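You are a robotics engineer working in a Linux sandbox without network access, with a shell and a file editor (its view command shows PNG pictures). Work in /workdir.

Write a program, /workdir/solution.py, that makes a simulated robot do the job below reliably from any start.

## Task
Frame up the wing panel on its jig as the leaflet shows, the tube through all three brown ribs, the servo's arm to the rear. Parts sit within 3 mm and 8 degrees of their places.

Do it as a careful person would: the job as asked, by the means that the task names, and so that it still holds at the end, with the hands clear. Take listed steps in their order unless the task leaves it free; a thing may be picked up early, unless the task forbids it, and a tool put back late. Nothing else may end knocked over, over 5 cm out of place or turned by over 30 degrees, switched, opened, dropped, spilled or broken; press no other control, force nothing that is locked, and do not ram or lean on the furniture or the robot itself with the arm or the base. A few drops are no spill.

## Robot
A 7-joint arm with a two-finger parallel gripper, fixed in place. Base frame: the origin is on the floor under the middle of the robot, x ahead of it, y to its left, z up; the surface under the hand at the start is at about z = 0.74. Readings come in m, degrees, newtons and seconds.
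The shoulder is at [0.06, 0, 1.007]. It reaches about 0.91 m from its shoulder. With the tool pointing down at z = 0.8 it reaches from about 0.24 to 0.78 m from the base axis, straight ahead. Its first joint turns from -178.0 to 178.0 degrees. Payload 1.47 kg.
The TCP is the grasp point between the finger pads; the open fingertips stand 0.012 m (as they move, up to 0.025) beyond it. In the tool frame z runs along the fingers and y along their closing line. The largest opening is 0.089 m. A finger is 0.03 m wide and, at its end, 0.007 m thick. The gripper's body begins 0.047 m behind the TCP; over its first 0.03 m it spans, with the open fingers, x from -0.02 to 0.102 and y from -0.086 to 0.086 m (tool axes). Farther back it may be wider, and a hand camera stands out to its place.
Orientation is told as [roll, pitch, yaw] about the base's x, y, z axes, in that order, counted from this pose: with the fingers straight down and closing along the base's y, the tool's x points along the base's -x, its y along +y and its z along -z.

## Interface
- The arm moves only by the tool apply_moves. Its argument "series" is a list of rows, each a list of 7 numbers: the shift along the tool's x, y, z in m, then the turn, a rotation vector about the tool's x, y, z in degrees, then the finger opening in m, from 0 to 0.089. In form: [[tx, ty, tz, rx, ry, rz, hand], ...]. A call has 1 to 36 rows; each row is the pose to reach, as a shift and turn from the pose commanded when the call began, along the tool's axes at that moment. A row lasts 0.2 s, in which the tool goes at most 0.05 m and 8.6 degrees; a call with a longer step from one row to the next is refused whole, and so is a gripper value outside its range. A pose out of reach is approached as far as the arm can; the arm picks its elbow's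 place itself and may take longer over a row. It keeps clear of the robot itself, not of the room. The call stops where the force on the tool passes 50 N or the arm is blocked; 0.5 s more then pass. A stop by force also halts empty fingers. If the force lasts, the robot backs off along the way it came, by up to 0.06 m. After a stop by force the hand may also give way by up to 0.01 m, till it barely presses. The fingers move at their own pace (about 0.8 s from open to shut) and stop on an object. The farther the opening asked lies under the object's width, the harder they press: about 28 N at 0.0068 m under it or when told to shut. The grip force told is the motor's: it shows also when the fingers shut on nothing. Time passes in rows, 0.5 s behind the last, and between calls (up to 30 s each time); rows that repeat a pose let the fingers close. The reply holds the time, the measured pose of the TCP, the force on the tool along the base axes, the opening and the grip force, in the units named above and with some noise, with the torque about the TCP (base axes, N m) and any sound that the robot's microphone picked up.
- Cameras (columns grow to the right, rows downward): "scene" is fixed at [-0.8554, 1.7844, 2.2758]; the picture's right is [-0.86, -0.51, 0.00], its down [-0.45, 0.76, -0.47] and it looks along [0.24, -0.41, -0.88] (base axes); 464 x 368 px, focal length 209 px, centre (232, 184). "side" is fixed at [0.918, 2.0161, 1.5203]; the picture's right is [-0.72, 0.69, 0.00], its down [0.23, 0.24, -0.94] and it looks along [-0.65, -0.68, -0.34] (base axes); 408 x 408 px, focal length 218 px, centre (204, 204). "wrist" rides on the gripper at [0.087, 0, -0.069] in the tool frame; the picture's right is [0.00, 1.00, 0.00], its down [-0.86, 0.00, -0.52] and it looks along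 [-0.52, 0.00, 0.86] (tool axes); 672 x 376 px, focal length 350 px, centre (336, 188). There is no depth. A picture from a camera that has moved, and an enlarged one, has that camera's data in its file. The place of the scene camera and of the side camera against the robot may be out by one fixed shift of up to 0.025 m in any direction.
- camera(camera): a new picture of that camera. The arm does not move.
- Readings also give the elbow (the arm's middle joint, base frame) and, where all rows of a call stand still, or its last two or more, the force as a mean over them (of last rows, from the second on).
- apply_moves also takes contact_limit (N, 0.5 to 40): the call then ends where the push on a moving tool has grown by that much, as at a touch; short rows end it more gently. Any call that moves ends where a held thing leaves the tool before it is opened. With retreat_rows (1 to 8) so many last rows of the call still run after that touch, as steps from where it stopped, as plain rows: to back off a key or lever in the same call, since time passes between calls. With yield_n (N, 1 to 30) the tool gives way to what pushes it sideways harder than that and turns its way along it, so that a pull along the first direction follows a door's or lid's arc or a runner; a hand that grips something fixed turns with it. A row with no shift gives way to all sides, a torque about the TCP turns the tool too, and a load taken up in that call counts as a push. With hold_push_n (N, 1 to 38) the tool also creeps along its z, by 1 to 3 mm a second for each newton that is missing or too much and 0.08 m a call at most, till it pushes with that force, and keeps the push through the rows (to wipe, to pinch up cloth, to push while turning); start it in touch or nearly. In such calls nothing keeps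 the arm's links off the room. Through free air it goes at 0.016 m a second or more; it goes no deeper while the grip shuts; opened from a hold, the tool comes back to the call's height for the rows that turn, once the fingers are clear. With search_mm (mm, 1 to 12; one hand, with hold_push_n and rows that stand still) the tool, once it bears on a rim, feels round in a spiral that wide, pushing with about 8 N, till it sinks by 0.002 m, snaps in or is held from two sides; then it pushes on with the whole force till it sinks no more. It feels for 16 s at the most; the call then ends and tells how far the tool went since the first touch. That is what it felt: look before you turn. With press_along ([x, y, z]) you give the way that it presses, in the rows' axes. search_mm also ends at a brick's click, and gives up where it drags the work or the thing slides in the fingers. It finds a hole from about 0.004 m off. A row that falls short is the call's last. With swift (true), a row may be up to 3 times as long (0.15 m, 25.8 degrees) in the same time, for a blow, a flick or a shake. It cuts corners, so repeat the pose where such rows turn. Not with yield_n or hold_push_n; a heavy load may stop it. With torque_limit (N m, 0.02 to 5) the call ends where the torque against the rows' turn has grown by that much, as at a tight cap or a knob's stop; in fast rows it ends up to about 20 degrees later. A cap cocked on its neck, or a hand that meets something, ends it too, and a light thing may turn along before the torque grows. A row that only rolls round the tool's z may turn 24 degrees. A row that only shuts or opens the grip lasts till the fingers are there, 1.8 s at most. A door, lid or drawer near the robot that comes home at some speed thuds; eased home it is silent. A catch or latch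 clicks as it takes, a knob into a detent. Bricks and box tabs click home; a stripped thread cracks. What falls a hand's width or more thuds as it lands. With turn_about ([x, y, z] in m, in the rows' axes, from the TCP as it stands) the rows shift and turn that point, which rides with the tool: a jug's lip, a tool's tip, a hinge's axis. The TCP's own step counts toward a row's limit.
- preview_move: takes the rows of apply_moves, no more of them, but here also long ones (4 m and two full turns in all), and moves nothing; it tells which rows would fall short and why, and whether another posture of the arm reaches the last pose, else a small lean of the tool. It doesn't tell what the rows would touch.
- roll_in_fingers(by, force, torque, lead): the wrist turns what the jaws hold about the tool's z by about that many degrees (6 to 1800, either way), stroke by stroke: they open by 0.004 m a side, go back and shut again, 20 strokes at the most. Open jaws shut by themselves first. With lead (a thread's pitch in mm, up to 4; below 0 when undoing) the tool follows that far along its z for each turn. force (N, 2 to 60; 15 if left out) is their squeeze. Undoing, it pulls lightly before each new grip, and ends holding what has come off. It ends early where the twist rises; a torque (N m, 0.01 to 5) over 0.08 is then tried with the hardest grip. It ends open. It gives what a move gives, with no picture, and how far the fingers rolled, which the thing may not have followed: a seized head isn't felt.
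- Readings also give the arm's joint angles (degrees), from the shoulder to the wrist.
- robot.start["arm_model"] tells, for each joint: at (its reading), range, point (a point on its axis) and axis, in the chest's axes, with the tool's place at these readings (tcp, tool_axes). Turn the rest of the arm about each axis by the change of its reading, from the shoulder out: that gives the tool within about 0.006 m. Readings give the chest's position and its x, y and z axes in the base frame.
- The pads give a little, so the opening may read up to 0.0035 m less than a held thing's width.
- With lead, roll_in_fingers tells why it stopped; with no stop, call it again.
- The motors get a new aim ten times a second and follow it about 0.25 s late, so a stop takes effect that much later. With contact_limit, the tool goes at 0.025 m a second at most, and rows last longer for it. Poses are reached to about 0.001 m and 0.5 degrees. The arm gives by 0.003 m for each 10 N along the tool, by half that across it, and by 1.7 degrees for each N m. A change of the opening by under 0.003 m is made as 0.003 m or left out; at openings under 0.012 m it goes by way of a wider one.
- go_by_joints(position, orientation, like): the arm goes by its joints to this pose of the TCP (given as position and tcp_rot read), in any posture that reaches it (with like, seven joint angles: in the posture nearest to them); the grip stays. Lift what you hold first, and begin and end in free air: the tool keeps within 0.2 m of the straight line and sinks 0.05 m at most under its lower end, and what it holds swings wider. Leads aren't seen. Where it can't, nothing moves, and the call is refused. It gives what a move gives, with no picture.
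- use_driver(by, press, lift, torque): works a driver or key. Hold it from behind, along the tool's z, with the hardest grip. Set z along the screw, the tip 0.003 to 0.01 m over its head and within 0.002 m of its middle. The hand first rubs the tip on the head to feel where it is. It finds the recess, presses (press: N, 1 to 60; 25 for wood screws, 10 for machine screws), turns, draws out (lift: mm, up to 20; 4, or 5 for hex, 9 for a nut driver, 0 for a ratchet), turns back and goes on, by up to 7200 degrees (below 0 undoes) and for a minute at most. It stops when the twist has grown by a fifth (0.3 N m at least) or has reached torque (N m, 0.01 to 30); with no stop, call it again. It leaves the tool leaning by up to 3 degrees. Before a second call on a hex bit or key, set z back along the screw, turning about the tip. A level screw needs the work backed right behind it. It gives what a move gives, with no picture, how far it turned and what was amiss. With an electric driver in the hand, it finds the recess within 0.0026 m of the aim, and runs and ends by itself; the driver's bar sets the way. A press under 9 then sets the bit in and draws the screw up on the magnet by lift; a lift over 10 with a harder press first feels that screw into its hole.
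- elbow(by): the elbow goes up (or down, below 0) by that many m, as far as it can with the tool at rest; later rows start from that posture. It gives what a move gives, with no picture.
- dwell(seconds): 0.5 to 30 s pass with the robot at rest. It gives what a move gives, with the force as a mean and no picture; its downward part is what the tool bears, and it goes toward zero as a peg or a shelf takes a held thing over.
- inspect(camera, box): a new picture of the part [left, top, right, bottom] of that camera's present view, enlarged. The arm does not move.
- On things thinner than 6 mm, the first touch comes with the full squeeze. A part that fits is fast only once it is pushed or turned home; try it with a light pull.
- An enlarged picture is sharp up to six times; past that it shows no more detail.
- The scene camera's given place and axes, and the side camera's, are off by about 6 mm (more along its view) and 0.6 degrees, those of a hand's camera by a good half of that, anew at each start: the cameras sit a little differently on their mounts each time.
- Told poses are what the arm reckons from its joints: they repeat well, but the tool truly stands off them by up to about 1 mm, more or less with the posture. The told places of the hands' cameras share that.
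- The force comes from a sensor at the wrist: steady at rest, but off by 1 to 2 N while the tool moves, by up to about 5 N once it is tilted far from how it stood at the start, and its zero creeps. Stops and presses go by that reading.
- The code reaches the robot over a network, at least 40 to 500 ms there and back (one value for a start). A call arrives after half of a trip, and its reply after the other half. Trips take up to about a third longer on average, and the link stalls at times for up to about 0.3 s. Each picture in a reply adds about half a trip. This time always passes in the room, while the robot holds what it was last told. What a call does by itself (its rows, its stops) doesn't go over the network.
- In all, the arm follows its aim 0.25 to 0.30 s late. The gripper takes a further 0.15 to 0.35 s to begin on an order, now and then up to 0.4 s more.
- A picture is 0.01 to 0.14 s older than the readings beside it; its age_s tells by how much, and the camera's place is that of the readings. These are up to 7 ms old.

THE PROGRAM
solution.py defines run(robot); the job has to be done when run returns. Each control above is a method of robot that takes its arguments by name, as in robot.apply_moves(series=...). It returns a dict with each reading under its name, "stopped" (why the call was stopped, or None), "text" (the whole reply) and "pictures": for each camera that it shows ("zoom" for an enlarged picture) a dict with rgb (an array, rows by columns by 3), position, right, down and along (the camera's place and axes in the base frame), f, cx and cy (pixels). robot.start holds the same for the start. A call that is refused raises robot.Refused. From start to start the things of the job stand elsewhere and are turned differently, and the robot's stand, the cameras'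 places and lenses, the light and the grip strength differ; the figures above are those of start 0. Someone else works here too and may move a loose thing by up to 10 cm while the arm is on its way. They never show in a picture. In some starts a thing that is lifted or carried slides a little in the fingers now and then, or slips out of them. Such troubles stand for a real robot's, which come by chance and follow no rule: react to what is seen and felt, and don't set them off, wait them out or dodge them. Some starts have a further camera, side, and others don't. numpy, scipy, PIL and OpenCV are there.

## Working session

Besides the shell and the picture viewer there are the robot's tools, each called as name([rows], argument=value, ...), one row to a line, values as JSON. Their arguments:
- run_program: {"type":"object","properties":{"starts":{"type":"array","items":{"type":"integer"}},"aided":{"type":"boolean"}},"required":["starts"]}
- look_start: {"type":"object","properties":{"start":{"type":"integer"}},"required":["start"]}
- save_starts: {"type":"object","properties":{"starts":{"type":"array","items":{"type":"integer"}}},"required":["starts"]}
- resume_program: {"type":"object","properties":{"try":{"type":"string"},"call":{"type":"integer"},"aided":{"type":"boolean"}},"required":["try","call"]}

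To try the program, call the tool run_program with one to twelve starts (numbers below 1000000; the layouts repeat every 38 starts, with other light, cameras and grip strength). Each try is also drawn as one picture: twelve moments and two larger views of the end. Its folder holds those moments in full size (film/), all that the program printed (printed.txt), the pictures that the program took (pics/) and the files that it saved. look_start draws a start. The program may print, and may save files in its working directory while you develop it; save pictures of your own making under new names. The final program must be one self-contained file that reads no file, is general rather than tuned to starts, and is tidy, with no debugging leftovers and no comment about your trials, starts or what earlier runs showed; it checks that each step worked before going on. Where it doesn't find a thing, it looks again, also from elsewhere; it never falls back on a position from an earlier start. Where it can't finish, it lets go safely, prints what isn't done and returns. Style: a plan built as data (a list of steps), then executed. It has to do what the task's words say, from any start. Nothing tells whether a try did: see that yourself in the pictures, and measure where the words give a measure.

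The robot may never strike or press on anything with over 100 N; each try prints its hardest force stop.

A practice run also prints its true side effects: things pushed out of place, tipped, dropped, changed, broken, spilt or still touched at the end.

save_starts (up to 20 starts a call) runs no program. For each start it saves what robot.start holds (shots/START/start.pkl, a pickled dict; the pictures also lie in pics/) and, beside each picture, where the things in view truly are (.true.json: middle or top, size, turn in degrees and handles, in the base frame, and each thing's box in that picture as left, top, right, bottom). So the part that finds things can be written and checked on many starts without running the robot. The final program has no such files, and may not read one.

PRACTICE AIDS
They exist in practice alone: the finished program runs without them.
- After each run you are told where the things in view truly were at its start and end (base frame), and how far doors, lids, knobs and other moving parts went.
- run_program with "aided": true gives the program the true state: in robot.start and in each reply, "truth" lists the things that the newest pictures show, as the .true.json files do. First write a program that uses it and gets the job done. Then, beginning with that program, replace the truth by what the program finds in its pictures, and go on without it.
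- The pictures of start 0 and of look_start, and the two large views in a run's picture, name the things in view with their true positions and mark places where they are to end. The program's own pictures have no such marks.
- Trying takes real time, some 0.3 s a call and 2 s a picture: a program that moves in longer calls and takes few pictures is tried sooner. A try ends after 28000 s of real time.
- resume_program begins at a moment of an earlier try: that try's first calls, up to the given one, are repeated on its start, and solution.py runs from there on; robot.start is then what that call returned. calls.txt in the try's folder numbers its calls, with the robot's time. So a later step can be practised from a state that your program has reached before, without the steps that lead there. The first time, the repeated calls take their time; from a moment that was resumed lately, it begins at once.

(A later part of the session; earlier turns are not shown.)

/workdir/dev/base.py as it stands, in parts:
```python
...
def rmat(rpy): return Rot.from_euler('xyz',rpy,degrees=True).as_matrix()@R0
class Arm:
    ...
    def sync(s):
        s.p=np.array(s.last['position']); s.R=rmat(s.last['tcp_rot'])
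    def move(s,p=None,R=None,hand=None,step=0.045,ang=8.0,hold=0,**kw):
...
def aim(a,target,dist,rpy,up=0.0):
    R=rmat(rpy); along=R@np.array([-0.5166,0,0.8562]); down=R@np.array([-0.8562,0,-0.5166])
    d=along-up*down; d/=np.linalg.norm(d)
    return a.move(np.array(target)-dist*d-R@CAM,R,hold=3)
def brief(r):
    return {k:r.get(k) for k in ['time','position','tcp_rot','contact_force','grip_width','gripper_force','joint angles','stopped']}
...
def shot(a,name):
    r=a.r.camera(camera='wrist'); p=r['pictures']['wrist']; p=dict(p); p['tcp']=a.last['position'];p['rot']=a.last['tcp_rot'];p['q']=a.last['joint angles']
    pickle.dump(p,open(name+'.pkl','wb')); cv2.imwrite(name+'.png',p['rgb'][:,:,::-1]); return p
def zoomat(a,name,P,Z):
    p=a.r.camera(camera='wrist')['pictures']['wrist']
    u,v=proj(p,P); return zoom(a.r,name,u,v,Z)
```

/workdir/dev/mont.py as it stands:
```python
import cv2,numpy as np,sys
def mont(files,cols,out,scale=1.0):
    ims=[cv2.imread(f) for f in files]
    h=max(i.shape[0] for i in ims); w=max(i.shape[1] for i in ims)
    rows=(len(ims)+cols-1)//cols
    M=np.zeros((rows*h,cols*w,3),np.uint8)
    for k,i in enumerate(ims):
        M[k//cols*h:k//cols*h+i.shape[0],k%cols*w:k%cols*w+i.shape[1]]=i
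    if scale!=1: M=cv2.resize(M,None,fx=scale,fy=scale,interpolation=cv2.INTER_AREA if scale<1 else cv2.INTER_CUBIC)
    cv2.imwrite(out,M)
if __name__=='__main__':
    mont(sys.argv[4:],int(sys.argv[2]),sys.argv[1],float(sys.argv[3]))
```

```bash
cd /workdir; sed -e "s/'contact_force'.*'joint angles'//; s/'stopped': None//" runs/008_start0/printed.txt | head -100; python3 dev/mont.py dev/m1.png 3 0.9 runs/008_start0/cal{00,01,02,05,08,11}.png runs/008_start0/fin{40,14}.png runs/008_start0/finz{25,14,03,00}.png
```

```text
time: 3.3
position: [0.4997, -0.0898, 0.9995]
tcp_rot: [0.2, 0.0, -180.0]
contact_force: [0.1, -0.1, 0.2]
moment: [0.02, 0.02, 0.0]
grip_width: 0.0888
gripper_force: 0.1
joint angles: [-5.5, -5.2, -5.7, 117.3, -0.8, 67.8, -11.0]
elbow: [0.085, -0.0082, 1.3039]
chest position: [-0.0, 0.0, 1.0071]
chest axes: [[1.0, 0.0, 0.0], [0.0, 1.0, 0.0], [0.0, 0.0, 1.0]]
{'time': 4.4, 'position': [0.4998, -0.0895, 0.9997], 'tcp_rot': [0.2, 0.0, -179.8], : [-5.5, -5.2, -5.7, 117.3, -0.8, 67.8, -11.0], }
{'time': 5.4, 'position': [0.4998, -0.0895, 0.9996], 'tcp_rot': [0.2, 0.0, -179.8], : [-5.5, -5.2, -5.7, 117.3, -0.8, 67.8, -11.0], }
{'time': 6.5, 'position': [0.4998, -0.0895, 0.9996], 'tcp_rot': [0.2, 0.0, -179.8], : [-5.5, -5.2, -5.7, 117.3, -0.8, 67.8, -11.0], }
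{'time': 7.5, 'position': [0.4998, -0.0895, 0.9996], 'tcp_rot': [0.2, 0.0, -179.8], : [-5.5, -5.2, -5.7, 117.3, -0.8, 67.8, -11.0], }
time: 7.5
position: [0.4998, -0.0895, 0.9996]
tcp_rot: [0.2, 0.0, -179.8]
contact_force: [0.2, 0.1, 0.2]
mean force: [0.14, -0.03, 0.17]
moment: [0.0, 0.03, 0.0]
grip_width: 0.0888
gripper_force: 0.1
joint angles: [-5.5, -5.2, -5.7, 117.3, -0.8, 67.8, -11.0]
elbow: [0.085, -0.0082, 1.3039]
chest position: [-0.0, 0.0, 1.0071]
chest axes: [[1.0, 0.0, 0.0], [0.0, 1.0, 0.0], [0.0, 0.0, 1.0]]
want [0.55, -0.09, 0.98] [0, 0, 180]
{'time': 8.6, 'position': [0.5505, -0.0905, 0.9804], 'tcp_rot': [-0.2, -0.2, 179.6], : [-5.2, 5.3, -5.5, 108.4, 0.7, 66.6, -10.6], }
    {'time': 9.6, 'position': [0.5497, -0.0906, 0.98], 'tcp_rot': [-0.2, -0.1, 179.7], : [-5.2, 5.1, -5.5, 108.7, 0.7, 66.4, -10.7], }
    {'time': 10.7, 'position': [0.5497, -0.0906, 0.98], 'tcp_rot': [-0.2, -0.1, 179.7], : [-5.2, 5.1, -5.5, 108.7, 0.7, 66.4, -10.7], }
    {'time': 11.7, 'position': [0.5497, -0.0906, 0.98], 'tcp_rot': [-0.2, -0.1, 179.7], : [-5.2, 5.1, -5.5, 108.7, 0.7, 66.4, -10.7], }
want [0.55, -0.09, 0.88] [0, 0, 180]
{'time': 13.0, 'position': [0.5502, -0.0902, 0.8805], 'tcp_rot': [-0.2, -0.2, 179.7], : [-10.1, 11.3, -0.5, 117.8, 0.3, 51.1, -10.4], }
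    {'time': 14.1, 'position': [0.55, -0.0904, 0.8805], 'tcp_rot': [-0.2, -0.1, 179.6], : [-10.0, 11.3, -0.5, 118.0, 0.3, 50.9, -10.4], }
    {'time': 15.2, 'position': [0.55, -0.0904, 0.8805], 'tcp_rot': [-0.2, -0.1, 179.7], : [-10.0, 11.3, -0.5, 118.0, 0.3, 50.9, -10.4], }
    {'time': 16.2, 'position': [0.55, -0.0904, 0.8805], 'tcp_rot': [-0.2, -0.1, 179.6], : [-10.0, 11.3, -0.5, 118.0, 0.3, 50.9, -10.4], }
want [0.55, -0.09, 0.82] [0, 0, 180]
{'time': 17.3, 'position': [0.5502, -0.0901, 0.8207], 'tcp_rot': [-0.2, -0.2, 179.6], : [-10.0, 17.3, -0.5, 120.9, 0.5, 42.1, -10.5], }
    {'time': 18.4, 'position': [0.5501, -0.0901, 0.8207], 'tcp_rot': [-0.2, -0.1, 179.7], : [-10.0, 17.2, -0.5, 121.0, 0.5, 42.0, -10.5], }
    {'time': 19.4, 'position': [0.5502, -0.0901, 0.8208], 'tcp_rot': [-0.2, -0.1, 179.7], : [-10.0, 17.2, -0.5, 121.0, 0.5, 42.0, -10.5], }
    {'time': 20.5, 'position': [0.5502, -0.0901, 0.8208], 'tcp_rot': [-0.2, -0.1, 179.7], : [-10.0, 17.2, -0.5, 121.0, 0.5, 42.0, -10.5], }
want [0.52, -0.09, 0.9] [0, 0, 180]
{'time': 21.7, 'position': [0.5195, -0.0904, 0.9003], 'tcp_rot': [-0.2, 0.0, 179.6], : [-10.3, 4.3, -0.9, 123.3, 0.3, 52.4, -11.0], }
    {'time': 22.8, 'position': [0.5201, -0.0899, 0.9004], 'tcp_rot': [-0.2, -0.1, 179.6], : [-10.2, 4.4, -0.9, 123.2, 0.3, 52.6, -11.0], }
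    {'time': 23.8, 'position': [0.52, -0.0899, 0.9004], 'tcp_rot': [-0.2, -0.1, 179.7], : [-10.2, 4.4, -0.9, 123.2, 0.3, 52.6, -11.0], }
    {'time': 24.9, 'position': [0.52, -0.0899, 0.9004], 'tcp_rot': [-0.2, -0.1, 179.7], : [-10.2, 4.4, -0.9, 123.2, 0.3, 52.6, -11.0], }
want [0.52, -0.09, 0.9] [0, 0, 225]
{'time': 26.8, 'position': [0.5206, -0.0902, 0.9003], 'tcp_rot': [-0.2, 0.1, -135.1], : [-11.8, 4.5, 0.6, 123.2, 0.2, 52.5, -56.1], }
    {'time': 27.8, 'position': [0.5205, -0.0902, 0.9002], 'tcp_rot': [-0.2, 0.1, -135.2], : [-11.7, 4.5, 0.6, 123.2, 0.1, 52.4, -56.0], }
    {'time': 28.9, 'position': [0.5205, -0.0903, 0.9002], 'tcp_rot': [-0.2, 0.1, -135.2], : [-11.7, 4.5, 0.6, 123.2, 0.1, 52.4, -56.0], }
    {'time': 29.9, 'position': [0.5205, -0.0902, 0.9002], 'tcp_rot': [-0.2, 0.1, -135.2], : [-11.7, 4.5, 0.6, 123.2, 0.1, 52.4, -56.0], }
want [0.52, -0.09, 0.9] [0, 0, 270]
{'time': 31.8, 'position': [0.5203, -0.0902, 0.9004], 'tcp_rot': [-0.1, 0.1, -90.2], : [-13.2, 4.4, 2.2, 123.2, -0.1, 52.5, -100.9], }
    {'time': 32.9, 'position': [0.5203, -0.0902, 0.9003], 'tcp_rot': [-0.1, 0.1, -90.3], : [-13.2, 4.4, 2.1, 123.2, -0.1, 52.5, -100.7], }
    {'time': 33.9, 'position': [0.5203, -0.0902, 0.9003], 'tcp_rot': [-0.1, 0.1, -90.3], : [-13.2, 4.4, 2.1, 123.2, -0.1, 52.5, -100.7], }
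    {'time': 35.0, 'position': [0.5203, -0.0902, 0.9003], 'tcp_rot': [-0.1, 0.1, -90.3], : [-13.2, 4.4, 2.1, 123.2, -0.1, 52.5, -100.7], }
want [0.52, -0.09, 0.9] [0, 0, 315]
{'time': 36.9, 'position': [0.5203, -0.0898, 0.9003], 'tcp_rot': [-0.1, 0.1, -45.0], : [-14.7, 4.4, 3.7, 123.2, -0.3, 52.5, -145.8], }
    {'time': 38.0, 'position': [0.5203, -0.0897, 0.9003], 'tcp_rot': [-0.1, 0.1, -45.1], : [-14.7, 4.4, 3.7, 123.2, -0.4, 52.5, -145.6], }
    {'time': 39.0, 'position': [0.5204, -0.0897, 0.9003], 'tcp_rot': [-0.1, 0.1, -45.1], : [-14.7, 4.4, 3.7, 123.2, -0.4, 52.5, -145.6], }
    {'time': 40.0, 'position': [0.5204, -0.0897, 0.9003], 'tcp_rot': [-0.1, 0.1, -45.1], : [-14.7, 4.4, 3.7, 123.2, -0.4, 52.5, -145.6], }
want [0.52, -0.09, 0.9] [0, 0, 135]
{'time': 46.2, 'position': [0.5203, -0.0904, 0.9002], 'tcp_rot': [-0.2, 0.0, 134.9], : [-7.8, 4.3, -3.4, 123.5, 0.5, 52.1, 33.6], }
    {'time': 47.2, 'position': [0.5203, -0.0904, 0.9002], 'tcp_rot': [-0.2, 0.0, 134.9], : [-7.8, 4.3, -3.4, 123.5, 0.5, 52.1, 33.6], }
    {'time': 48.3, 'position': [0.5203, -0.0904, 0.9002], 'tcp_rot': [-0.2, 0.0, 134.9], : [-7.8, 4.3, -3.4, 123.5, 0.5, 52.1, 33.6], }
    {'time': 49.3, 'position': [0.5203, -0.0904, 0.9002], 'tcp_rot': [-0.2, 0.0, 134.9], : [-7.8, 4.3, -3.4, 123.5, 0.5, 52.1, 33.6], }
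want [0.52, -0.09, 0.9] [0, 0, 90]
{'time': 51.2, 'position': [0.5201, -0.0899, 0.8999], 'tcp_rot': [-0.1, -0.3, 89.7], : [-6.1, 4.3, -5.2, 123.5, 0.9, 52.2, 78.5], }
    {'time': 52.3, 'position': [0.5202, -0.0899, 0.9002], 'tcp_rot': [-0.1, -0.3, 89.8], : [-6.1, 4.3, -5.1, 123.5, 0.9, 52.2, 78.4], }
    {'time': 53.4, 'position': [0.5201, -0.0899, 0.9001], 'tcp_rot': [-0.1, -0.3, 89.8], : [-6.1, 4.3, -5.1, 123.5, 0.9, 52.2, 78.4], }
    {'time': 54.4, 'position': [0.5201, -0.0899, 0.9001], 'tcp_rot': [-0.1, -0.3, 89.8], : [-6.1, 4.3, -5.1, 123.5, 0.9, 52.2, 78.4], }
want [0.52, -0.09, 0.9] [0, 0, 45]
{'time': 56.3, 'position': [0.5204, -0.0899, 0.9002], 'tcp_rot': [0.0, 0.0, 44.8], : [-4.3, 4.4, -6.9, 123.3, 0.6, 52.4, 123.7], }
    {'time': 57.4, 'position': [0.5204, -0.09, 0.9004], 'tcp_rot': [0.0, 0.0, 45.0], : [-4.3, 4.4, -6.8, 123.3, 0.6, 52.4, 123.5], }
    {'time': 58.4, 'position': [0.5204, -0.09, 0.9004], 'tcp_rot': [0.0, 0.0, 45.0], : [-4.3, 4.4, -6.8, 123.3, 0.6, 52.4, 123.5], }
    {'time': 59.5, 'position': [0.5204, -0.09, 0.9004], 'tcp_rot': [0.0, 0.0, 45.0], : [-4.3, 4.4, -6.8, 123.3, 0.6, 52.4, 123.5], }
want [0.52, -0.09, 0.9] [0, 20, 180]
{'time': 63.6, 'position': [0.5202, -0.0902, 0.9004], 'tcp_rot': [-0.2, 20.0, 179.7], : [0.9, -5.7, -12.8, 142.3, 7.1, 23.9, -17.8], }
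    {'time': 64.6, 'position': [0.5202, -0.0902, 0.9002], 'tcp_rot': [-0.2, 20.0, 179.6], : [0.9, -5.7, -12.8, 142.3, 7.1, 23.9, -17.6], }
    {'time': 65.7, 'position': [0.5202, -0.0902, 0.9002], 'tcp_rot': [-0.2, 20.0, 179.6], : [0.9, -5.7, -12.8, 142.3, 7.1, 23.9, -17.6], }
    {'time': 66.8, 'position': [0.5202, -0.0902, 0.9002], 'tcp_rot': [-0.2, 20.0, 179.6], : [0.9, -5.7, -12.8, 142.3, 7.1, 23.9, -17.6], }
want [0.52, 0.05, 0.85] [0, 0, 180]
{'time': 68.3, 'position': [0.5202, 0.0504, 0.8511], 'tcp_rot': [-0.1, 0.0, 179.6], : [8.7, 8.0, -2.5, 127.8, 0.6, 44.2, 6.2], }
    {'time': 69.3, 'position': [0.5199, 0.05, 0.8511], 'tcp_rot': [-0.2, 0.0, 179.7], : [8.6, 8.0, -2.5, 127.9, 0.7, 44.1, 5.9], }
    {'time': 70.4, 'position': [0.52, 0.05, 0.851], 'tcp_rot': [-0.2, 0.0, 179.7], : [8.6, 8.0, -2.5, 127.9, 0.7, 44.1, 5.9], }
    {'time': 71.4, 'position': [0.52, 0.05, 0.851], 'tcp_rot': [-0.2, 0.0, 179.7], : [8.6, 8.0, -2.5, 127.9, 0.7, 44.1, 5.9], }
want [0.52, -0.22, 0.85] [0, 0, 180]
{'time': 73.3, 'position': [0.5199, -0.2203, 0.8497], 'tcp_rot': [-0.3, 0.0, 179.8], : [-12.3, 16.5, -14.0, 117.0, 5.7, 47.3, -29.5], }
    {'time': 74.4, 'position': [0.5196, -0.2199, 0.8496], 'tcp_rot': [-0.2, 0.0, 179.7], : [-12.2, 16.4, -14.1, 117.1, 5.6, 47.1, -29.3], }
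    {'time': 75.4, 'position': [0.5197, -0.22, 0.8496], 'tcp_rot': [-0.2, 0.0, 179.7], : [-12.2, 16.4, -14.1, 117.1, 5.6, 47.1, -29.3], }
    {'time': 76.5, 'position': [0.5197, -0.22, 0.8496], 'tcp_rot': [-0.2, 0.0, 179.7], : [-12.2, 16.4, -14.1, 117.1, 5.6, 47.1, -29.3], }
0.089 {'time': 78.8, 'position': [0.55, -0.0902, 0.8804], 'tcp_rot': [-0.2, 0.0, 179.7], : [-1.8, 11.3, -9.0, 118.1, 2.5, 50.7, -11.9], }
    {'time': 79.9, 'position': [0.55, -0.0902, 0.8803], 'tcp_rot': [-0.2, 0.0, 179.7], : [-1.8, 11.3, -9.0, 118.1, 2.5, 50.7, -11.9], }
0.06 {'time': 81.4, 'position': [0.55, -0.0902, 0.8803], 'tcp_rot': [-0.2, 0.0, 179.7], : [-1.8, 11.3, -9.0, 118.1, 2.5, 50.7, -11.9], }
    {'time': 82.4, 'position': [0.55, -0.0902, 0.8803], 'tcp_rot': [-0.2, 0.0, 179.7], : [-1.8, 11.3, -9.0, 118.1, 2.5, 50.7, -11.9], }
0.04 {'time': 83.8, 'position': [0.55, -0.0902, 0.8803], 'tcp_rot': [-0.2, 0.0, 179.7], : [-1.8, 11.3, -9.0, 118.1, 2.5, 50.7, -11.9], }
    {'time': 84.8, 'position': [0.55, -0.0902, 0.8803], 'tcp_rot': [-0.2, 0.0, 179.7], : [-1.8, 11.3, -9.0, 118.1, 2.5, 50.7, -11.9], }
0.025 {'time': 86.1, 'position': [0.55, -0.0902, 0.8803], 'tcp_rot': [-0.2, 0.0, 179.7], : [-1.8, 11.3, -9.0, 118.1, 2.5, 50.7, -11.9], }
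    {'time': 87.2, 'position': [0.55, -0.0902, 0.8803], 'tcp_rot': [-0.2, 0.0, 179.7], : [-1.8, 11.3, -9.0, 118.1, 2.5, 50.7, -11.9], }
```

View /workdir/dev/m1.png

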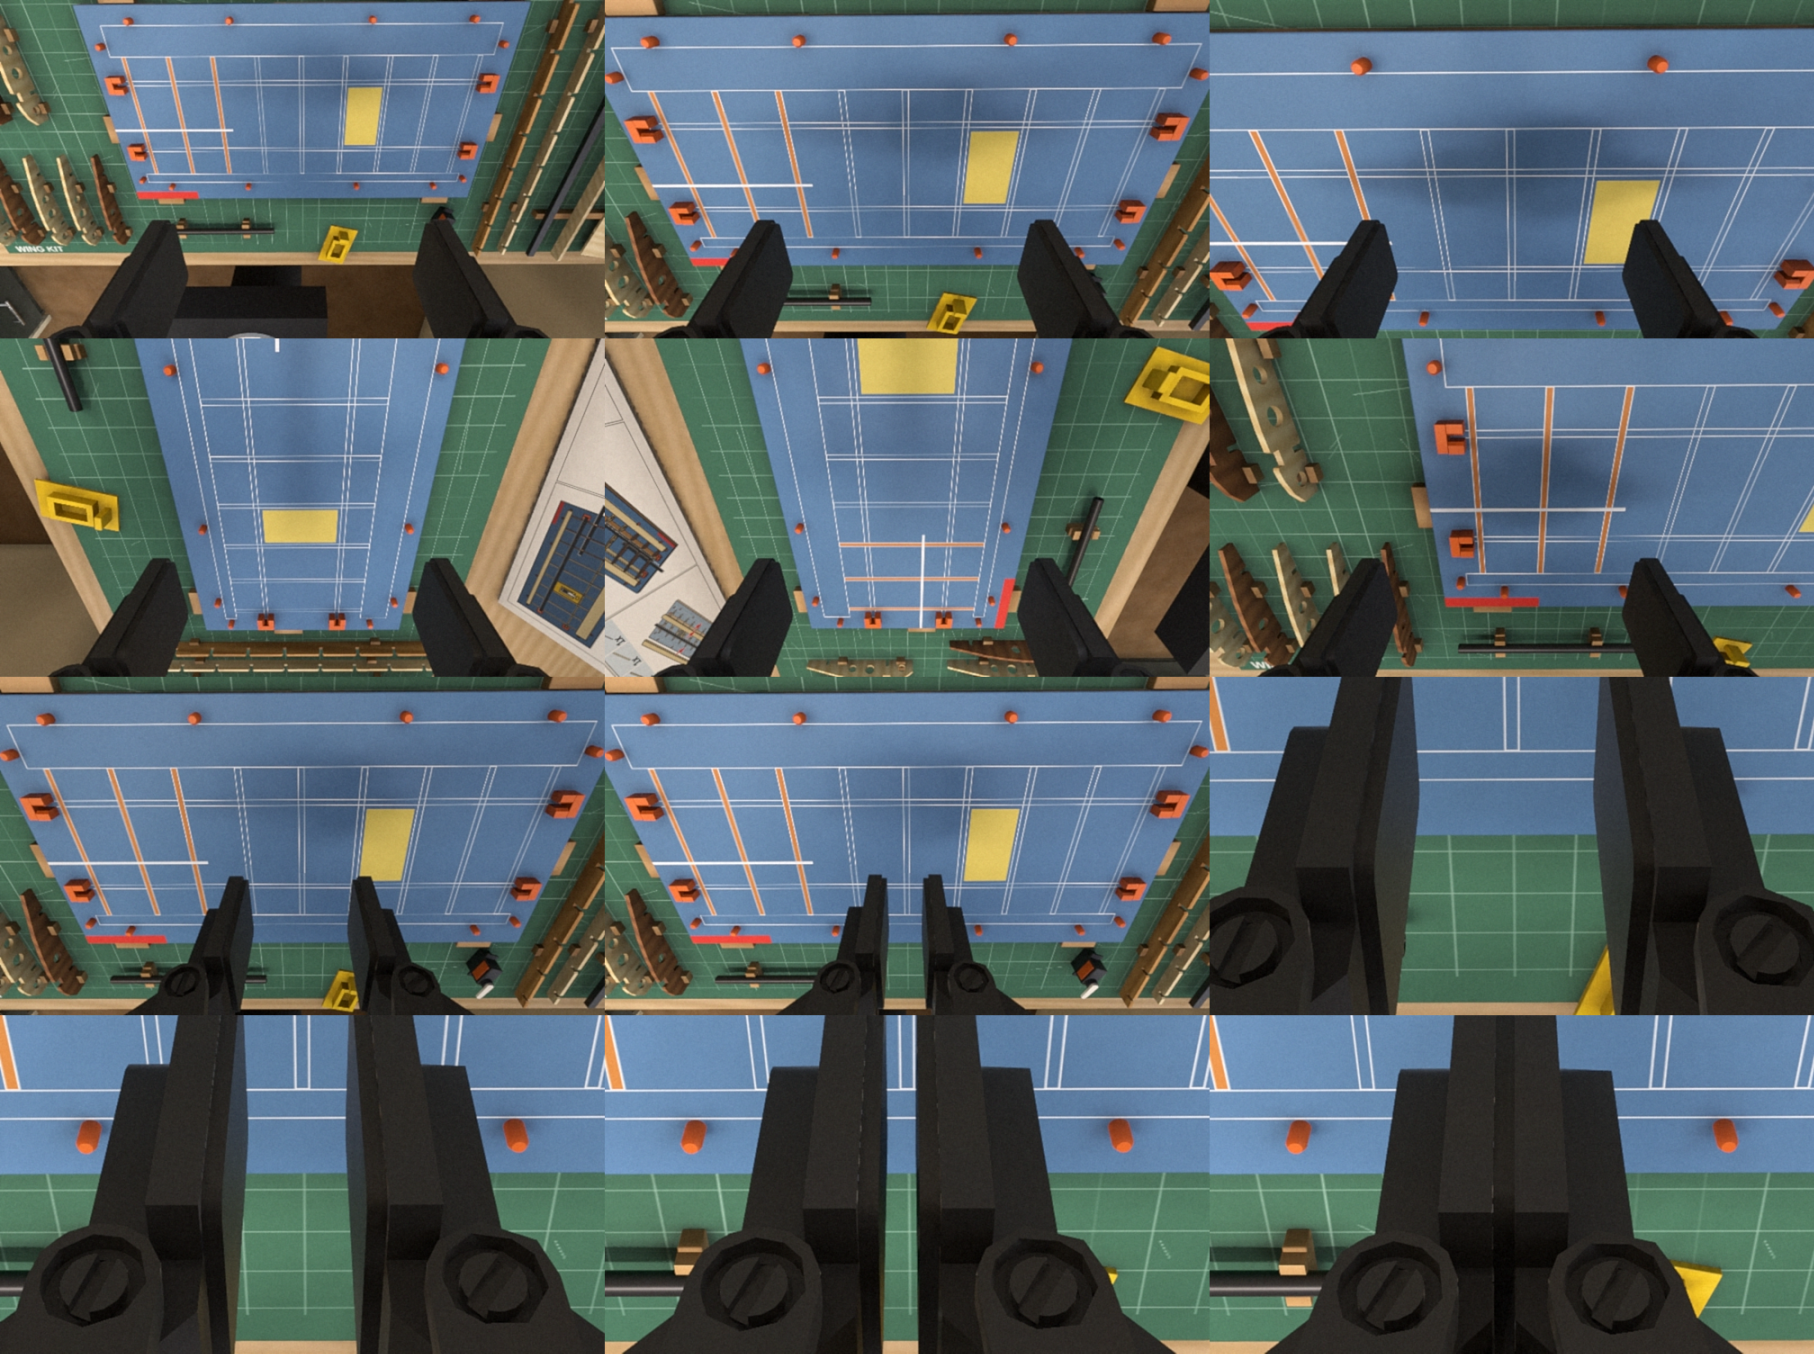

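```bash
cd /workdir; cat > dev/vis0.py <<'E'
import numpy as np,cv2,pickle
from scipy.spatial.transform import Rotation as Rot
from scipy.optimize import least_squares
np.set_printoptions(precision=3,suppress=True,linewidth=170)
def pose(R=None,p=(0,0,0)):
    T=np.eye(4); T[:3,3]=p
    if R is not None: T[:3,:3]=R
    return T
def twist(x): return pose(Rot.from_rotvec(x[3:6]).as_matrix(),x[:3])
def untwist(T): return np.r_[T[:3,3],Rot.from_matrix(T[:3,:3]).as_rotvec()]
def show(T): x=untwist(T); return np.r_[x[:3]*1000,np.degrees(x[3:])]
inv=np.linalg.inv
def ap(T,P): return np.asarray(P)@T[:3,:3].T+T[:3,3]
class View:
    def __init__(s,p):
        s.img=p['rgb'].astype(np.float32); s.f,s.cx,s.cy=p['f'],p['cx'],p['cy']
        R=Rot.from_matrix(np.array([p['right'],p['down'],p['along']]).T).as_matrix()
        s.told=pose(R,p['position']); s.d=p
    def px(s,Pc): return Pc[...,:2]/Pc[...,2:]*s.f+[s.cx-.5,s.cy-.5]
def load(f): return View(pickle.load(open(f,'rb')))
def ortho(v,T,x0,x1,y0,y1,res,z=0):
    """T: object->camera; rows along x, cols along y"""
    X,Y=np.meshgrid(np.arange(x0,x1,res),np.arange(y0,y1,res),indexing='ij')
    q=v.px(ap(T,np.stack([X,Y,np.full_like(X,z)],-1))).astype(np.float32)
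    return cv2.remap(v.img,q[...,0],q[...,1],cv2.INTER_CUBIC)
def samples(segs,step):
    P=[];T=[];I=[]
    for i,(a,b) in enumerate(segs):
        a=np.array(a,float);b=np.array(b,float);L=np.linalg.norm(b-a);n=max(1,int(L/step))
        P.append(a+(b-a)*((np.arange(n)+.5)/n)[:,None]);T.append(np.tile((b-a)/L,(n,1)));I+=[i]*n
    return np.vstack(P),np.vstack(T),np.array(I)
def ridges(v,T,P,D,rng,mask=None):
    q=v.px(ap(T,P));t=v.px(ap(T,P+D*1e-4))-q;t/=np.linalg.norm(t,axis=1)[:,None];n=np.c_[-t[:,1],t[:,0]]
    k=np.arange(-rng-3,rng+3.01,.5);al=np.arange(-2,2.1)
    G=(q[:,None,None]+n[:,None,None]*k[None,:,None,None]+t[:,None,None]*al[None,None,:,None]).astype(np.float32)
    g=np.log(v.img[...,0]+v.img[...,1]+v.img[...,2]+10)
    pr=cv2.remap(g,G[...,0].reshape(len(P),-1),G[...,1].reshape(len(P),-1),cv2.INTER_CUBIC,borderValue=np.nan).reshape(G.shape[:3]).mean(2)
    r=pr[:,4:-4]-(pr[:,:-8]+pr[:,8:])/2; r2=pr[:,4:-4]-np.maximum(pr[:,:-8],pr[:,8:])
    ok=np.isfinite(r).all(1); r=np.nan_to_num(r)
    j=r[:,1:-1].argmax(1)+1;i=np.arange(len(P))
    a,b,c=r[i,j-1],r[i,j],r[i,j+1]
    ok&=(b>a)&(b>c)&(r2[i,j]>.04)&(pr[i,j+4]>np.log(250))
    off=k[4:-4][j]+.5*.5*(a-c)/np.minimum(a-2*b+c,-1e-9)
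    return ok,q+n*off[:,None],n
mm=1e-3
def jiglines():
    S=[];N=[]
    R=np.arange(-160,161,40)
    for u in(-77,84): S.append(((u,-170,0),(u,170,0)));N.append(f'u{u}')
    for u in(-66,58,-38,-34,32,36):
        for r in R[:-1]: S.append(((u,r+5,0),(u,r+35,0)));N.append(f'u{u}')
    for r in R[:6]:
        for d in(-2,2):
            for a,b in((-63,-41),(-31,29),(39,55)): S.append(((a,r+d,0),(b,r+d,0)));N.append(f'v{r+d}')
    for r in(-172,172):
        for a,b in((-75,-68),(60,82)): S.append(((a,r,0),(b,r,0)));N.append(f'v{r}')
    return np.array(S)*mm,np.array(N)
E
cat > dev/a1.py <<'E'
from vis0 import *
S,N=jiglines();P,D,I=samples(S,.004)
J=pose(p=[.52,-.09,.759])
V=[load(f'../runs/008_start0/cal{k:02d}.pkl') for k in range(13)]
def fit(v,T):
    for rng in(3,2,1.5,1.5):
        ok,q,n=ridges(v,T,P,D,rng)
        f=lambda x:((v.px(ap(T@twist(x),P[ok]))-q[ok])*n[ok]).sum(1)
        s=least_squares(f,np.zeros(6),loss='cauchy',f_scale=.3,x_scale=[1e-3]*3+[5e-3]*3);T=T@twist(s.x)
    return T,ok,q,n,s.fun
obs=[]
for v in V:
    T,ok,q,n,r=fit(v,inv(v.told)@J)
    print(ok.sum(),np.median(abs(r)).round(3),show(inv(J)@v.told@T))
    obs.append((v,ok,q,n,T))
pickle.dump([(o[1:]) for o in obs],open('obs.pkl','wb'))
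# line offsets
acc={}
for v,ok,q,n,T in obs:
    Ti=inv(T);d=np.c_[(q[ok]-[v.cx-.5,v.cy-.5])/v.f,np.ones(ok.sum())]@Ti[:3,:3].T
    W=Ti[:3,3]-d*(Ti[2,3]/d[:,2])[:,None]
    for nm,w in zip(N[I[ok]],W): acc.setdefault(nm,[]).append(w[0 if nm[0]=='u' else 1]*1000)
print({k:round(float(np.median(a)),2) for k,a in acc.items()})
def f(x):
    X=twist(x[:6]);Jx=J@twist(x[6:12])
    return np.concatenate([((v.px(ap(inv(v.told@X)@Jx,P[ok]))-q[ok])*n[ok]).sum(1) for v,ok,q,n,T in obs])
s=least_squares(f,np.zeros(12),loss='cauchy',f_scale=.3,x_scale=([1e-3]*3+[5e-3]*3)*2)
X=twist(s.x[:6]);Jx=J@twist(s.x[6:]);print(show(X),show(Jx),np.median(abs(s.fun)))
for v,ok,q,n,T in obs:
    print(show(inv(Jx)@v.told@X@T))
R=Rot.from_euler('xyz',V[1].d['rot'],degrees=True).as_matrix()@np.diag([-1,1,-1])
C=inv(pose(R,V[1].d['tcp']))@V[1].told;print(C*1000,C@X*1000,sep='\n')
E
cd dev; python3 a1.py
```

```text
795 0.139 [-2.607  0.561 -2.809 -0.043  0.091  0.072]
771 0.208 [-2.322  0.135 -3.087  0.018  0.098  0.068]
628 0.221 [-2.107  0.211 -3.192  0.021  0.156  0.071]
717 0.178 [-2.114  0.178 -2.785  0.033  0.141  0.042]
694 0.142 [-2.814 -0.54  -3.024 -0.004  0.199  0.025]
652 0.149 [-2.077 -1.342 -2.994 -0.03   0.339  0.034]
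694 0.128 [-1.497 -1.775 -3.159 -0.105  0.2    0.02 ]
625 0.152 [-1.198  0.691 -3.154  0.059  0.175  0.072]
524 0.167 [-0.229  0.264 -3.088  0.044  0.13   0.065]
614 0.115 [ 0.074 -0.603 -3.353  0.025  0.162  0.086]
734 0.209 [-0.289  0.276 -2.878 -0.018  0.198  0.086]
306 0.144 [-1.678 -3.067 -3.195  0.128  0.01   0.04 ]
541 0.192 [-2.256  0.173 -2.779  0.084  0.129  0.037]
{np.str_('u-77'): -76.89, np.str_('u84'): 83.89, np.str_('u-66'): -66.16, np.str_('u58'): 58.07, np.str_('u-38'): -37.93, np.str_('u-34'): -34.2, np.str_('u32'): 32.06, np.str_('u36'): 36.05, np.str_('v-162'): -161.95, np.str_('v-158'): -158.19, np.str_('v-122'): -121.93, np.str_('v-118'): -118.17, np.str_('v-82'): -81.88, np.str_('v-78'): -78.16, np.str_('v-42'): -41.86, np.str_('v-38'): -38.13, np.str_('v-2'): -1.86, np.str_('v2'): 1.89, np.str_('v38'): 38.18, np.str_('v42'): 41.94, np.str_('v-172'): -171.74, np.str_('v172'): 172.06}
[ 0.893  2.812 -5.156  0.161 -0.008  0.141] [518.612 -90.625 761.457  -0.019   0.043  -0.081] 0.21711995760272504
[-0.119  0.184  0.266 -0.091 -0.113  0.027]
[-0.114 -0.125 -0.012 -0.029 -0.105  0.023]
[-0.067  0.02  -0.117 -0.027 -0.048  0.026]
[ 0.148 -0.17   0.375 -0.015 -0.062 -0.003]
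[-0.137  0.003  0.136  0.082 -0.005 -0.02 ]
[ 0.278  0.132  0.169  0.15   0.229 -0.01 ]
[-0.032  0.13   0.004  0.074  0.224 -0.025]
[ 0.118  0.023  0.007 -0.082  0.065  0.027]
[ 0.195 -0.001  0.073 -0.098  0.154  0.02 ]
[ 0.186  0.084 -0.185 -0.023  0.28   0.042]
[ 0.011  0.057  0.107 -0.019 -0.006  0.026]
[ 0.124 -3.357  0.133  0.08  -0.194 -0.005]
[ 0.137 -0.114  0.232  0.036 -0.075 -0.008]
[[   0.874 -855.283 -518.16    85.488]
 [1000.       0.76     0.433    0.76 ]
 [   0.023 -518.161  855.283  -69.552]
 [   0.       0.       0.    1000.   ]]
[[  -1.309 -856.739 -515.748   85.755]
 [ 999.999   -1.702    0.29     1.653]
 [  -1.126 -515.747  856.74   -75.42 ]
 [   0.       0.       0.    1000.   ]]
```

```bash
cd /workdir/dev; python3 - <<'E'
import cv2,numpy as np
ims=[]
for s in [0,1,2,3,4,5,6,7,8,9,10,11]:
    i=cv2.imread(f'../shots/{s}/pics/000_wrist.png')
    a=np.hstack([i[230:310,150:230],i[230:310,442:522]]); a=cv2.resize(a,None,fx=2.5,fy=2.5,interpolation=cv2.INTER_CUBIC)
    a=(255*(a/255.)**.6).astype(np.uint8)
    for y in range(0,200,25): a[y,::4]=(0,0,255)
    for x in range(0,400,25): a[::4,x]=(0,0,255)
    ims.append(a)
cv2.imwrite('m1.png',np.vstack([np.hstack(ims[i:i+3]) for i in range(0,12,3)]))
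E
```

```text
(no output)
```

View /workdir/dev/m1.png

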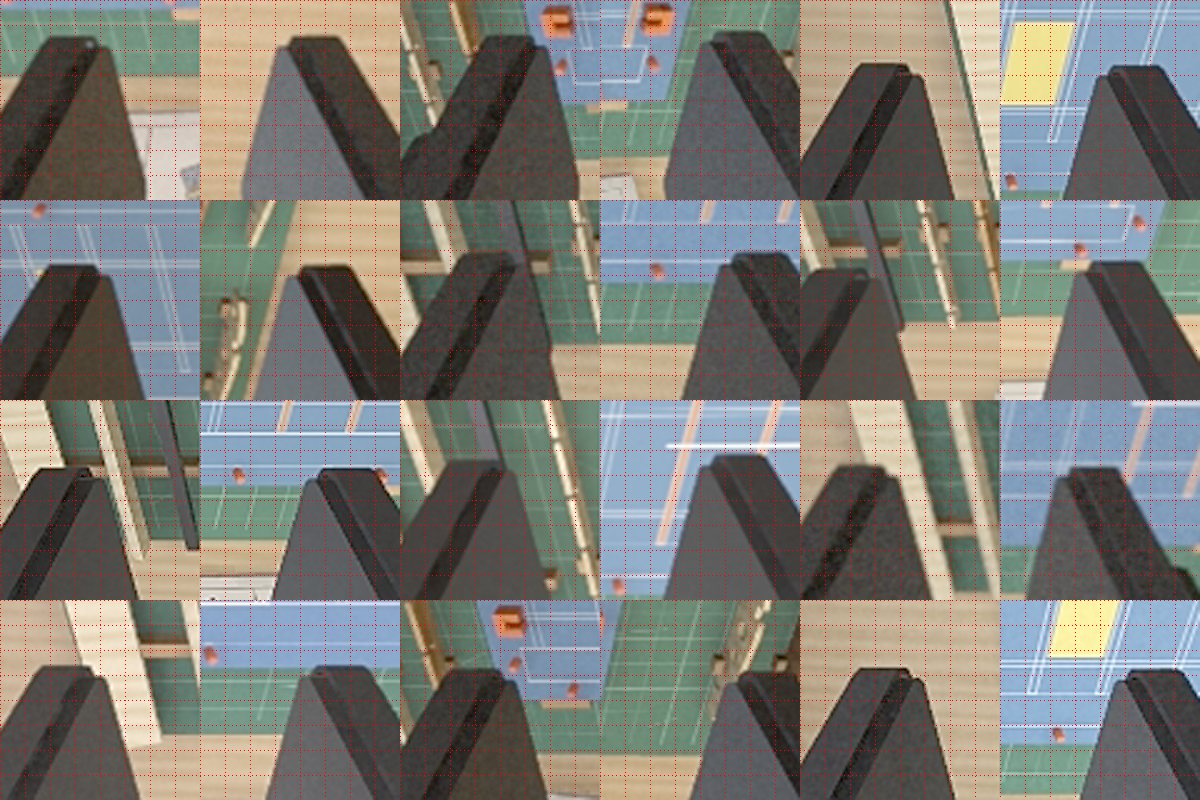

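```bash
cd /workdir; cat dev/base.py > solution.py; cat >> solution.py <<'E'
def settle(a): a.last=a.r.dwell(seconds=0.5)
def look(a,target,dist,rpy,up=0.1):
    aim(a,target,dist,rpy,up); settle(a)
    if np.linalg.norm(a.p-a.last['position'])>0.002: print('OFF',target,rpy,brief(a.last)); a.sync()
def run(robot):
    a=Arm(robot)
    a.last=robot.go_by_joints(position=[0.5,-0.09,1.0],orientation=[0,0,180],like=[-10,0,0,105,0,75,-10]); a.sync()
    k=0
    for rpy in [[0,25,180],[0,-15,180],[20,10,180],[-20,10,180],[0,25,270],[0,0,180],[0,25,90]]:
        look(a,[.52,-.09,.761],.25,rpy,.15); shot(a,f'cal{k:02d}'); k+=1
    a.move([.52,-.09,.83],rmat([0,0,180])); settle(a); p0=np.array(a.last['position'])
    for d in [[.0002,0,0]]*4+[[-.0002,0,0]]*4+[[0,.0002,0]]*4+[[0,-.0002,0]]*4+[[0,0,-.005]]*3+[[0,0,.005]]*3:
        r=a.move(a.p+d); q=np.array(r['position']); settle(a); print(np.array(d)*1000,((q-p0)*1000).round(1),((a.last['position']-p0)*1000).round(1),a.last['tcp_rot'])
    a.move([.5,-.09,.95])
    look(a,[.411,.137,.76],.22,[0,-28,90],.15); 
    for i,x in enumerate([.37,.41,.45]): zoomat(a,f'rib{i}',[x,.137,.76],5)
    shot(a,'ribw')
    a.move(a.p+[0,0,.05]); a.move(R=rmat([0,0,150]))
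    look(a,[.576,.174,.76],.22,[0,-28,90],.15); 
    for i,x in enumerate([.54,.576,.61]): zoomat(a,f'ribb{i}',[x,.174,.76],5)
    a.move([.5,-.09,.95],rmat([0,0,180]))
    k=0
    for rpy in [[0,25,180],[0,-10,165],[0,-20,255],[0,-10,110]]:
        a.move([.45,-.15,.95])
        look(a,[.335,-.135,.757],.19,rpy,.15); zoomat(a,f'mount{k}',[.335,-.135,.757],2.6)
        look(a,[.384,-.258,.764],.19,rpy,.15); zoomat(a,f'servo{k}',[.384,-.258,.764],4); k+=1
    a.move([.4,-.3,.95],rmat([0,0,90]))
    look(a,[.328,-.43,.763],.2,[0,-20,0],.1)
    for i,y in enumerate([-.35,-.40,-.46]): zoomat(a,f'end{i}',[.328,y,.763],4)
E
```

```text
(no output)
```

run_program(starts=[0])

```text
start 0: the program ran to its end; ended at 137 s after 134 calls; force stops 0; side effects: none; picture: runs/009_start0/film.png
truly, at the start (base frame, m): tall slotted spar middle [0.5, -0.316, 0.757], turned 0.0 degrees; root rib middle [0.411, 0.248, 0.761], turned -90.0 degrees; root rib middle [0.576, 0.211, 0.761], turned -90.0 degrees; root rib middle [0.411, 0.137, 0.761], turned -90.0 degrees; wing rib middle [0.411, 0.285, 0.761], turned -90.0 degrees; wing rib middle [0.411, 0.211, 0.761], turned -90.0 degrees; wing rib middle [0.411, 0.174, 0.761], turned -90.0 degrees; wing rib middle [0.576, 0.285, 0.761], turned -90.0 degrees; wing rib middle [0.576, 0.248, 0.761], turned -90.0 degrees; wing rib middle [0.576, 0.174, 0.761], turned -90.0 degrees; carbon joiner tube middle [0.37, 0.02, 0.761], turned -90.0 degrees; carbon top spar middle [0.5, -0.384, 0.762], turned 0.0 degrees; leading edge strip middle [0.5, -0.418, 0.766], turned 0.0 degrees; trailing edge strip middle [0.5, -0.464, 0.763], turned 0.0 degrees; sunscreen middle [0.365, 0.535, 0.781], turned -100.0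 degrees; wing jig middle [0.52, -0.09, 0.759], turned -90.0 degrees
truly, at the end (base frame, m): tall slotted spar middle [0.5, -0.316, 0.757], turned 0.0 degrees; low slotted spar middle [0.5, -0.35, 0.755], turned 0.0 degrees; root rib middle [0.576, 0.211, 0.761], turned -90.0 degrees; wing rib middle [0.411, 0.285, 0.761], turned -90.0 degrees; wing rib middle [0.576, 0.285, 0.761], turned -90.0 degrees; wing rib middle [0.576, 0.174, 0.761], turned -90.0 degrees; wing servo middle [0.384, -0.258, 0.764], turned 70.0 degrees; carbon top spar middle [0.5, -0.384, 0.762], turned 0.0 degrees; leading edge strip middle [0.5, -0.418, 0.766], turned 0.0 degrees; trailing edge strip middle [0.5, -0.464, 0.763], turned 0.0 degrees; green kit board middle [0.5, -0.09, 0.751], turned -90.0 degrees; wing jig middle [0.52, -0.09, 0.759], turned -90.0 degrees
[0.2 0.  0. ] [0. 0. 0.] [0. 0. 0.] [-0.2, 0.2, -179.9]
[0.2 0.  0. ] [0. 0. 0.] [0. 0. 0.] [-0.2, 0.2, -179.9]
[0.2 0.  0. ] [ 1.4 -0.6 -0.2] [ 1.4 -0.5 -0.2] [-0.2, 0.2, -179.9]
[0.2 0.  0. ] [ 1.4 -0.6 -0.2] [ 1.4 -0.6 -0.2] [-0.2, 0.3, -179.9]
[-0.2  0.   0. ] [ 1.4 -0.5 -0.2] [ 1.4 -0.5 -0.2] [-0.2, 0.2, -179.9]
[-0.2  0.   0. ] [ 1.4 -0.6 -0.2] [ 1.4 -0.6 -0.2] [-0.2, 0.3, -179.9]
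[-0.2  0.   0. ] [ 0.1 -0.1 -0.1] [ 0.  -0.1 -0.1] [-0.2, 0.2, -179.9]
[-0.2  0.   0. ] [ 0.  -0.1 -0.1] [ 0.  -0.1 -0.1] [-0.2, 0.2, -179.9]
[0.  0.2 0. ] [ 0.  -0.1 -0.1] [ 0.  -0.1 -0.1] [-0.2, 0.2, -179.9]
[0.  0.2 0. ] [ 0.  -0.1 -0.1] [ 0.  -0.1 -0.1] [-0.2, 0.3, -179.9]
[0.  0.2 0. ] [ 0.1 -0.1 -0.1] [ 0.1 -0.1 -0.1] [-0.2, 0.3, -179.9]
[0.  0.2 0. ] [ 0.  -0.1 -0.1] [ 0.  -0.1 -0.1] [-0.2, 0.3, -179.9]
[ 0.  -0.2  0. ] [ 0.  -0.1 -0.1] [ 0.  -0.1 -0.1] [-0.2, 0.2, -179.9]
[ 0.  -0.2  0. ] [ 0.1 -0.1 -0.1] [ 0.  -0.1 -0.1] [-0.2, 0.2, -179.9]
[ 0.  -0.2  0. ] [ 0.1 -0.1 -0.1] [ 0.1 -0.1 -0.1] [-0.2, 0.3, -179.9]
[ 0.  -0.2  0. ] [ 0.  -0.1 -0.1] [ 0.  -0.1 -0.1] [-0.2, 0.3, -179.9]
[ 0.  0. -5.] [ 0.4 -0.2 -5.6] [ 0.4 -0.2 -5.3] [-0.2, 0.3, -179.9]
[ 0.  0. -5.] [  0.3  -0.1 -10.8] [  0.3  -0.2 -10.5] [-0.2, 0.3, -179.9]
[ 0.  0. -5.] [  0.7  -0.4 -14.8] [  0.8  -0.5 -14.7] [-0.2, 0.2, -179.9]
[0. 0. 5.] [  0.7  -0.2 -10.2] [  0.5  -0.2 -10.3] [-0.2, 0.2, -179.9]
[0. 0. 5.] [ 0.2 -0.3 -4.8] [ 0.2 -0.2 -5.1] [-0.2, 0.2, -179.9]
[0. 0. 5.] [ 0.  -0.3  0. ] [ 0.  -0.2 -0.1] [-0.2, 0.2, -179.9]
```

```bash
cd /workdir; R=runs/009_start0; grep OFF $R/printed.txt; python3 dev/mont.py dev/m1.png 3 0.8 $R/rib{0,1,2}.png $R/ribb{0,1,2}.png $R/end{0,1,2}.png;  python3 dev/mont.py dev/m2.png 2 0.85 $R/mount0.png $R/servo0.png $R/mount1.png $R/servo1.png $R/mount2.png $R/servo2.png $R/mount3.png $R/servo3.png
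```

```text
(no output)
```

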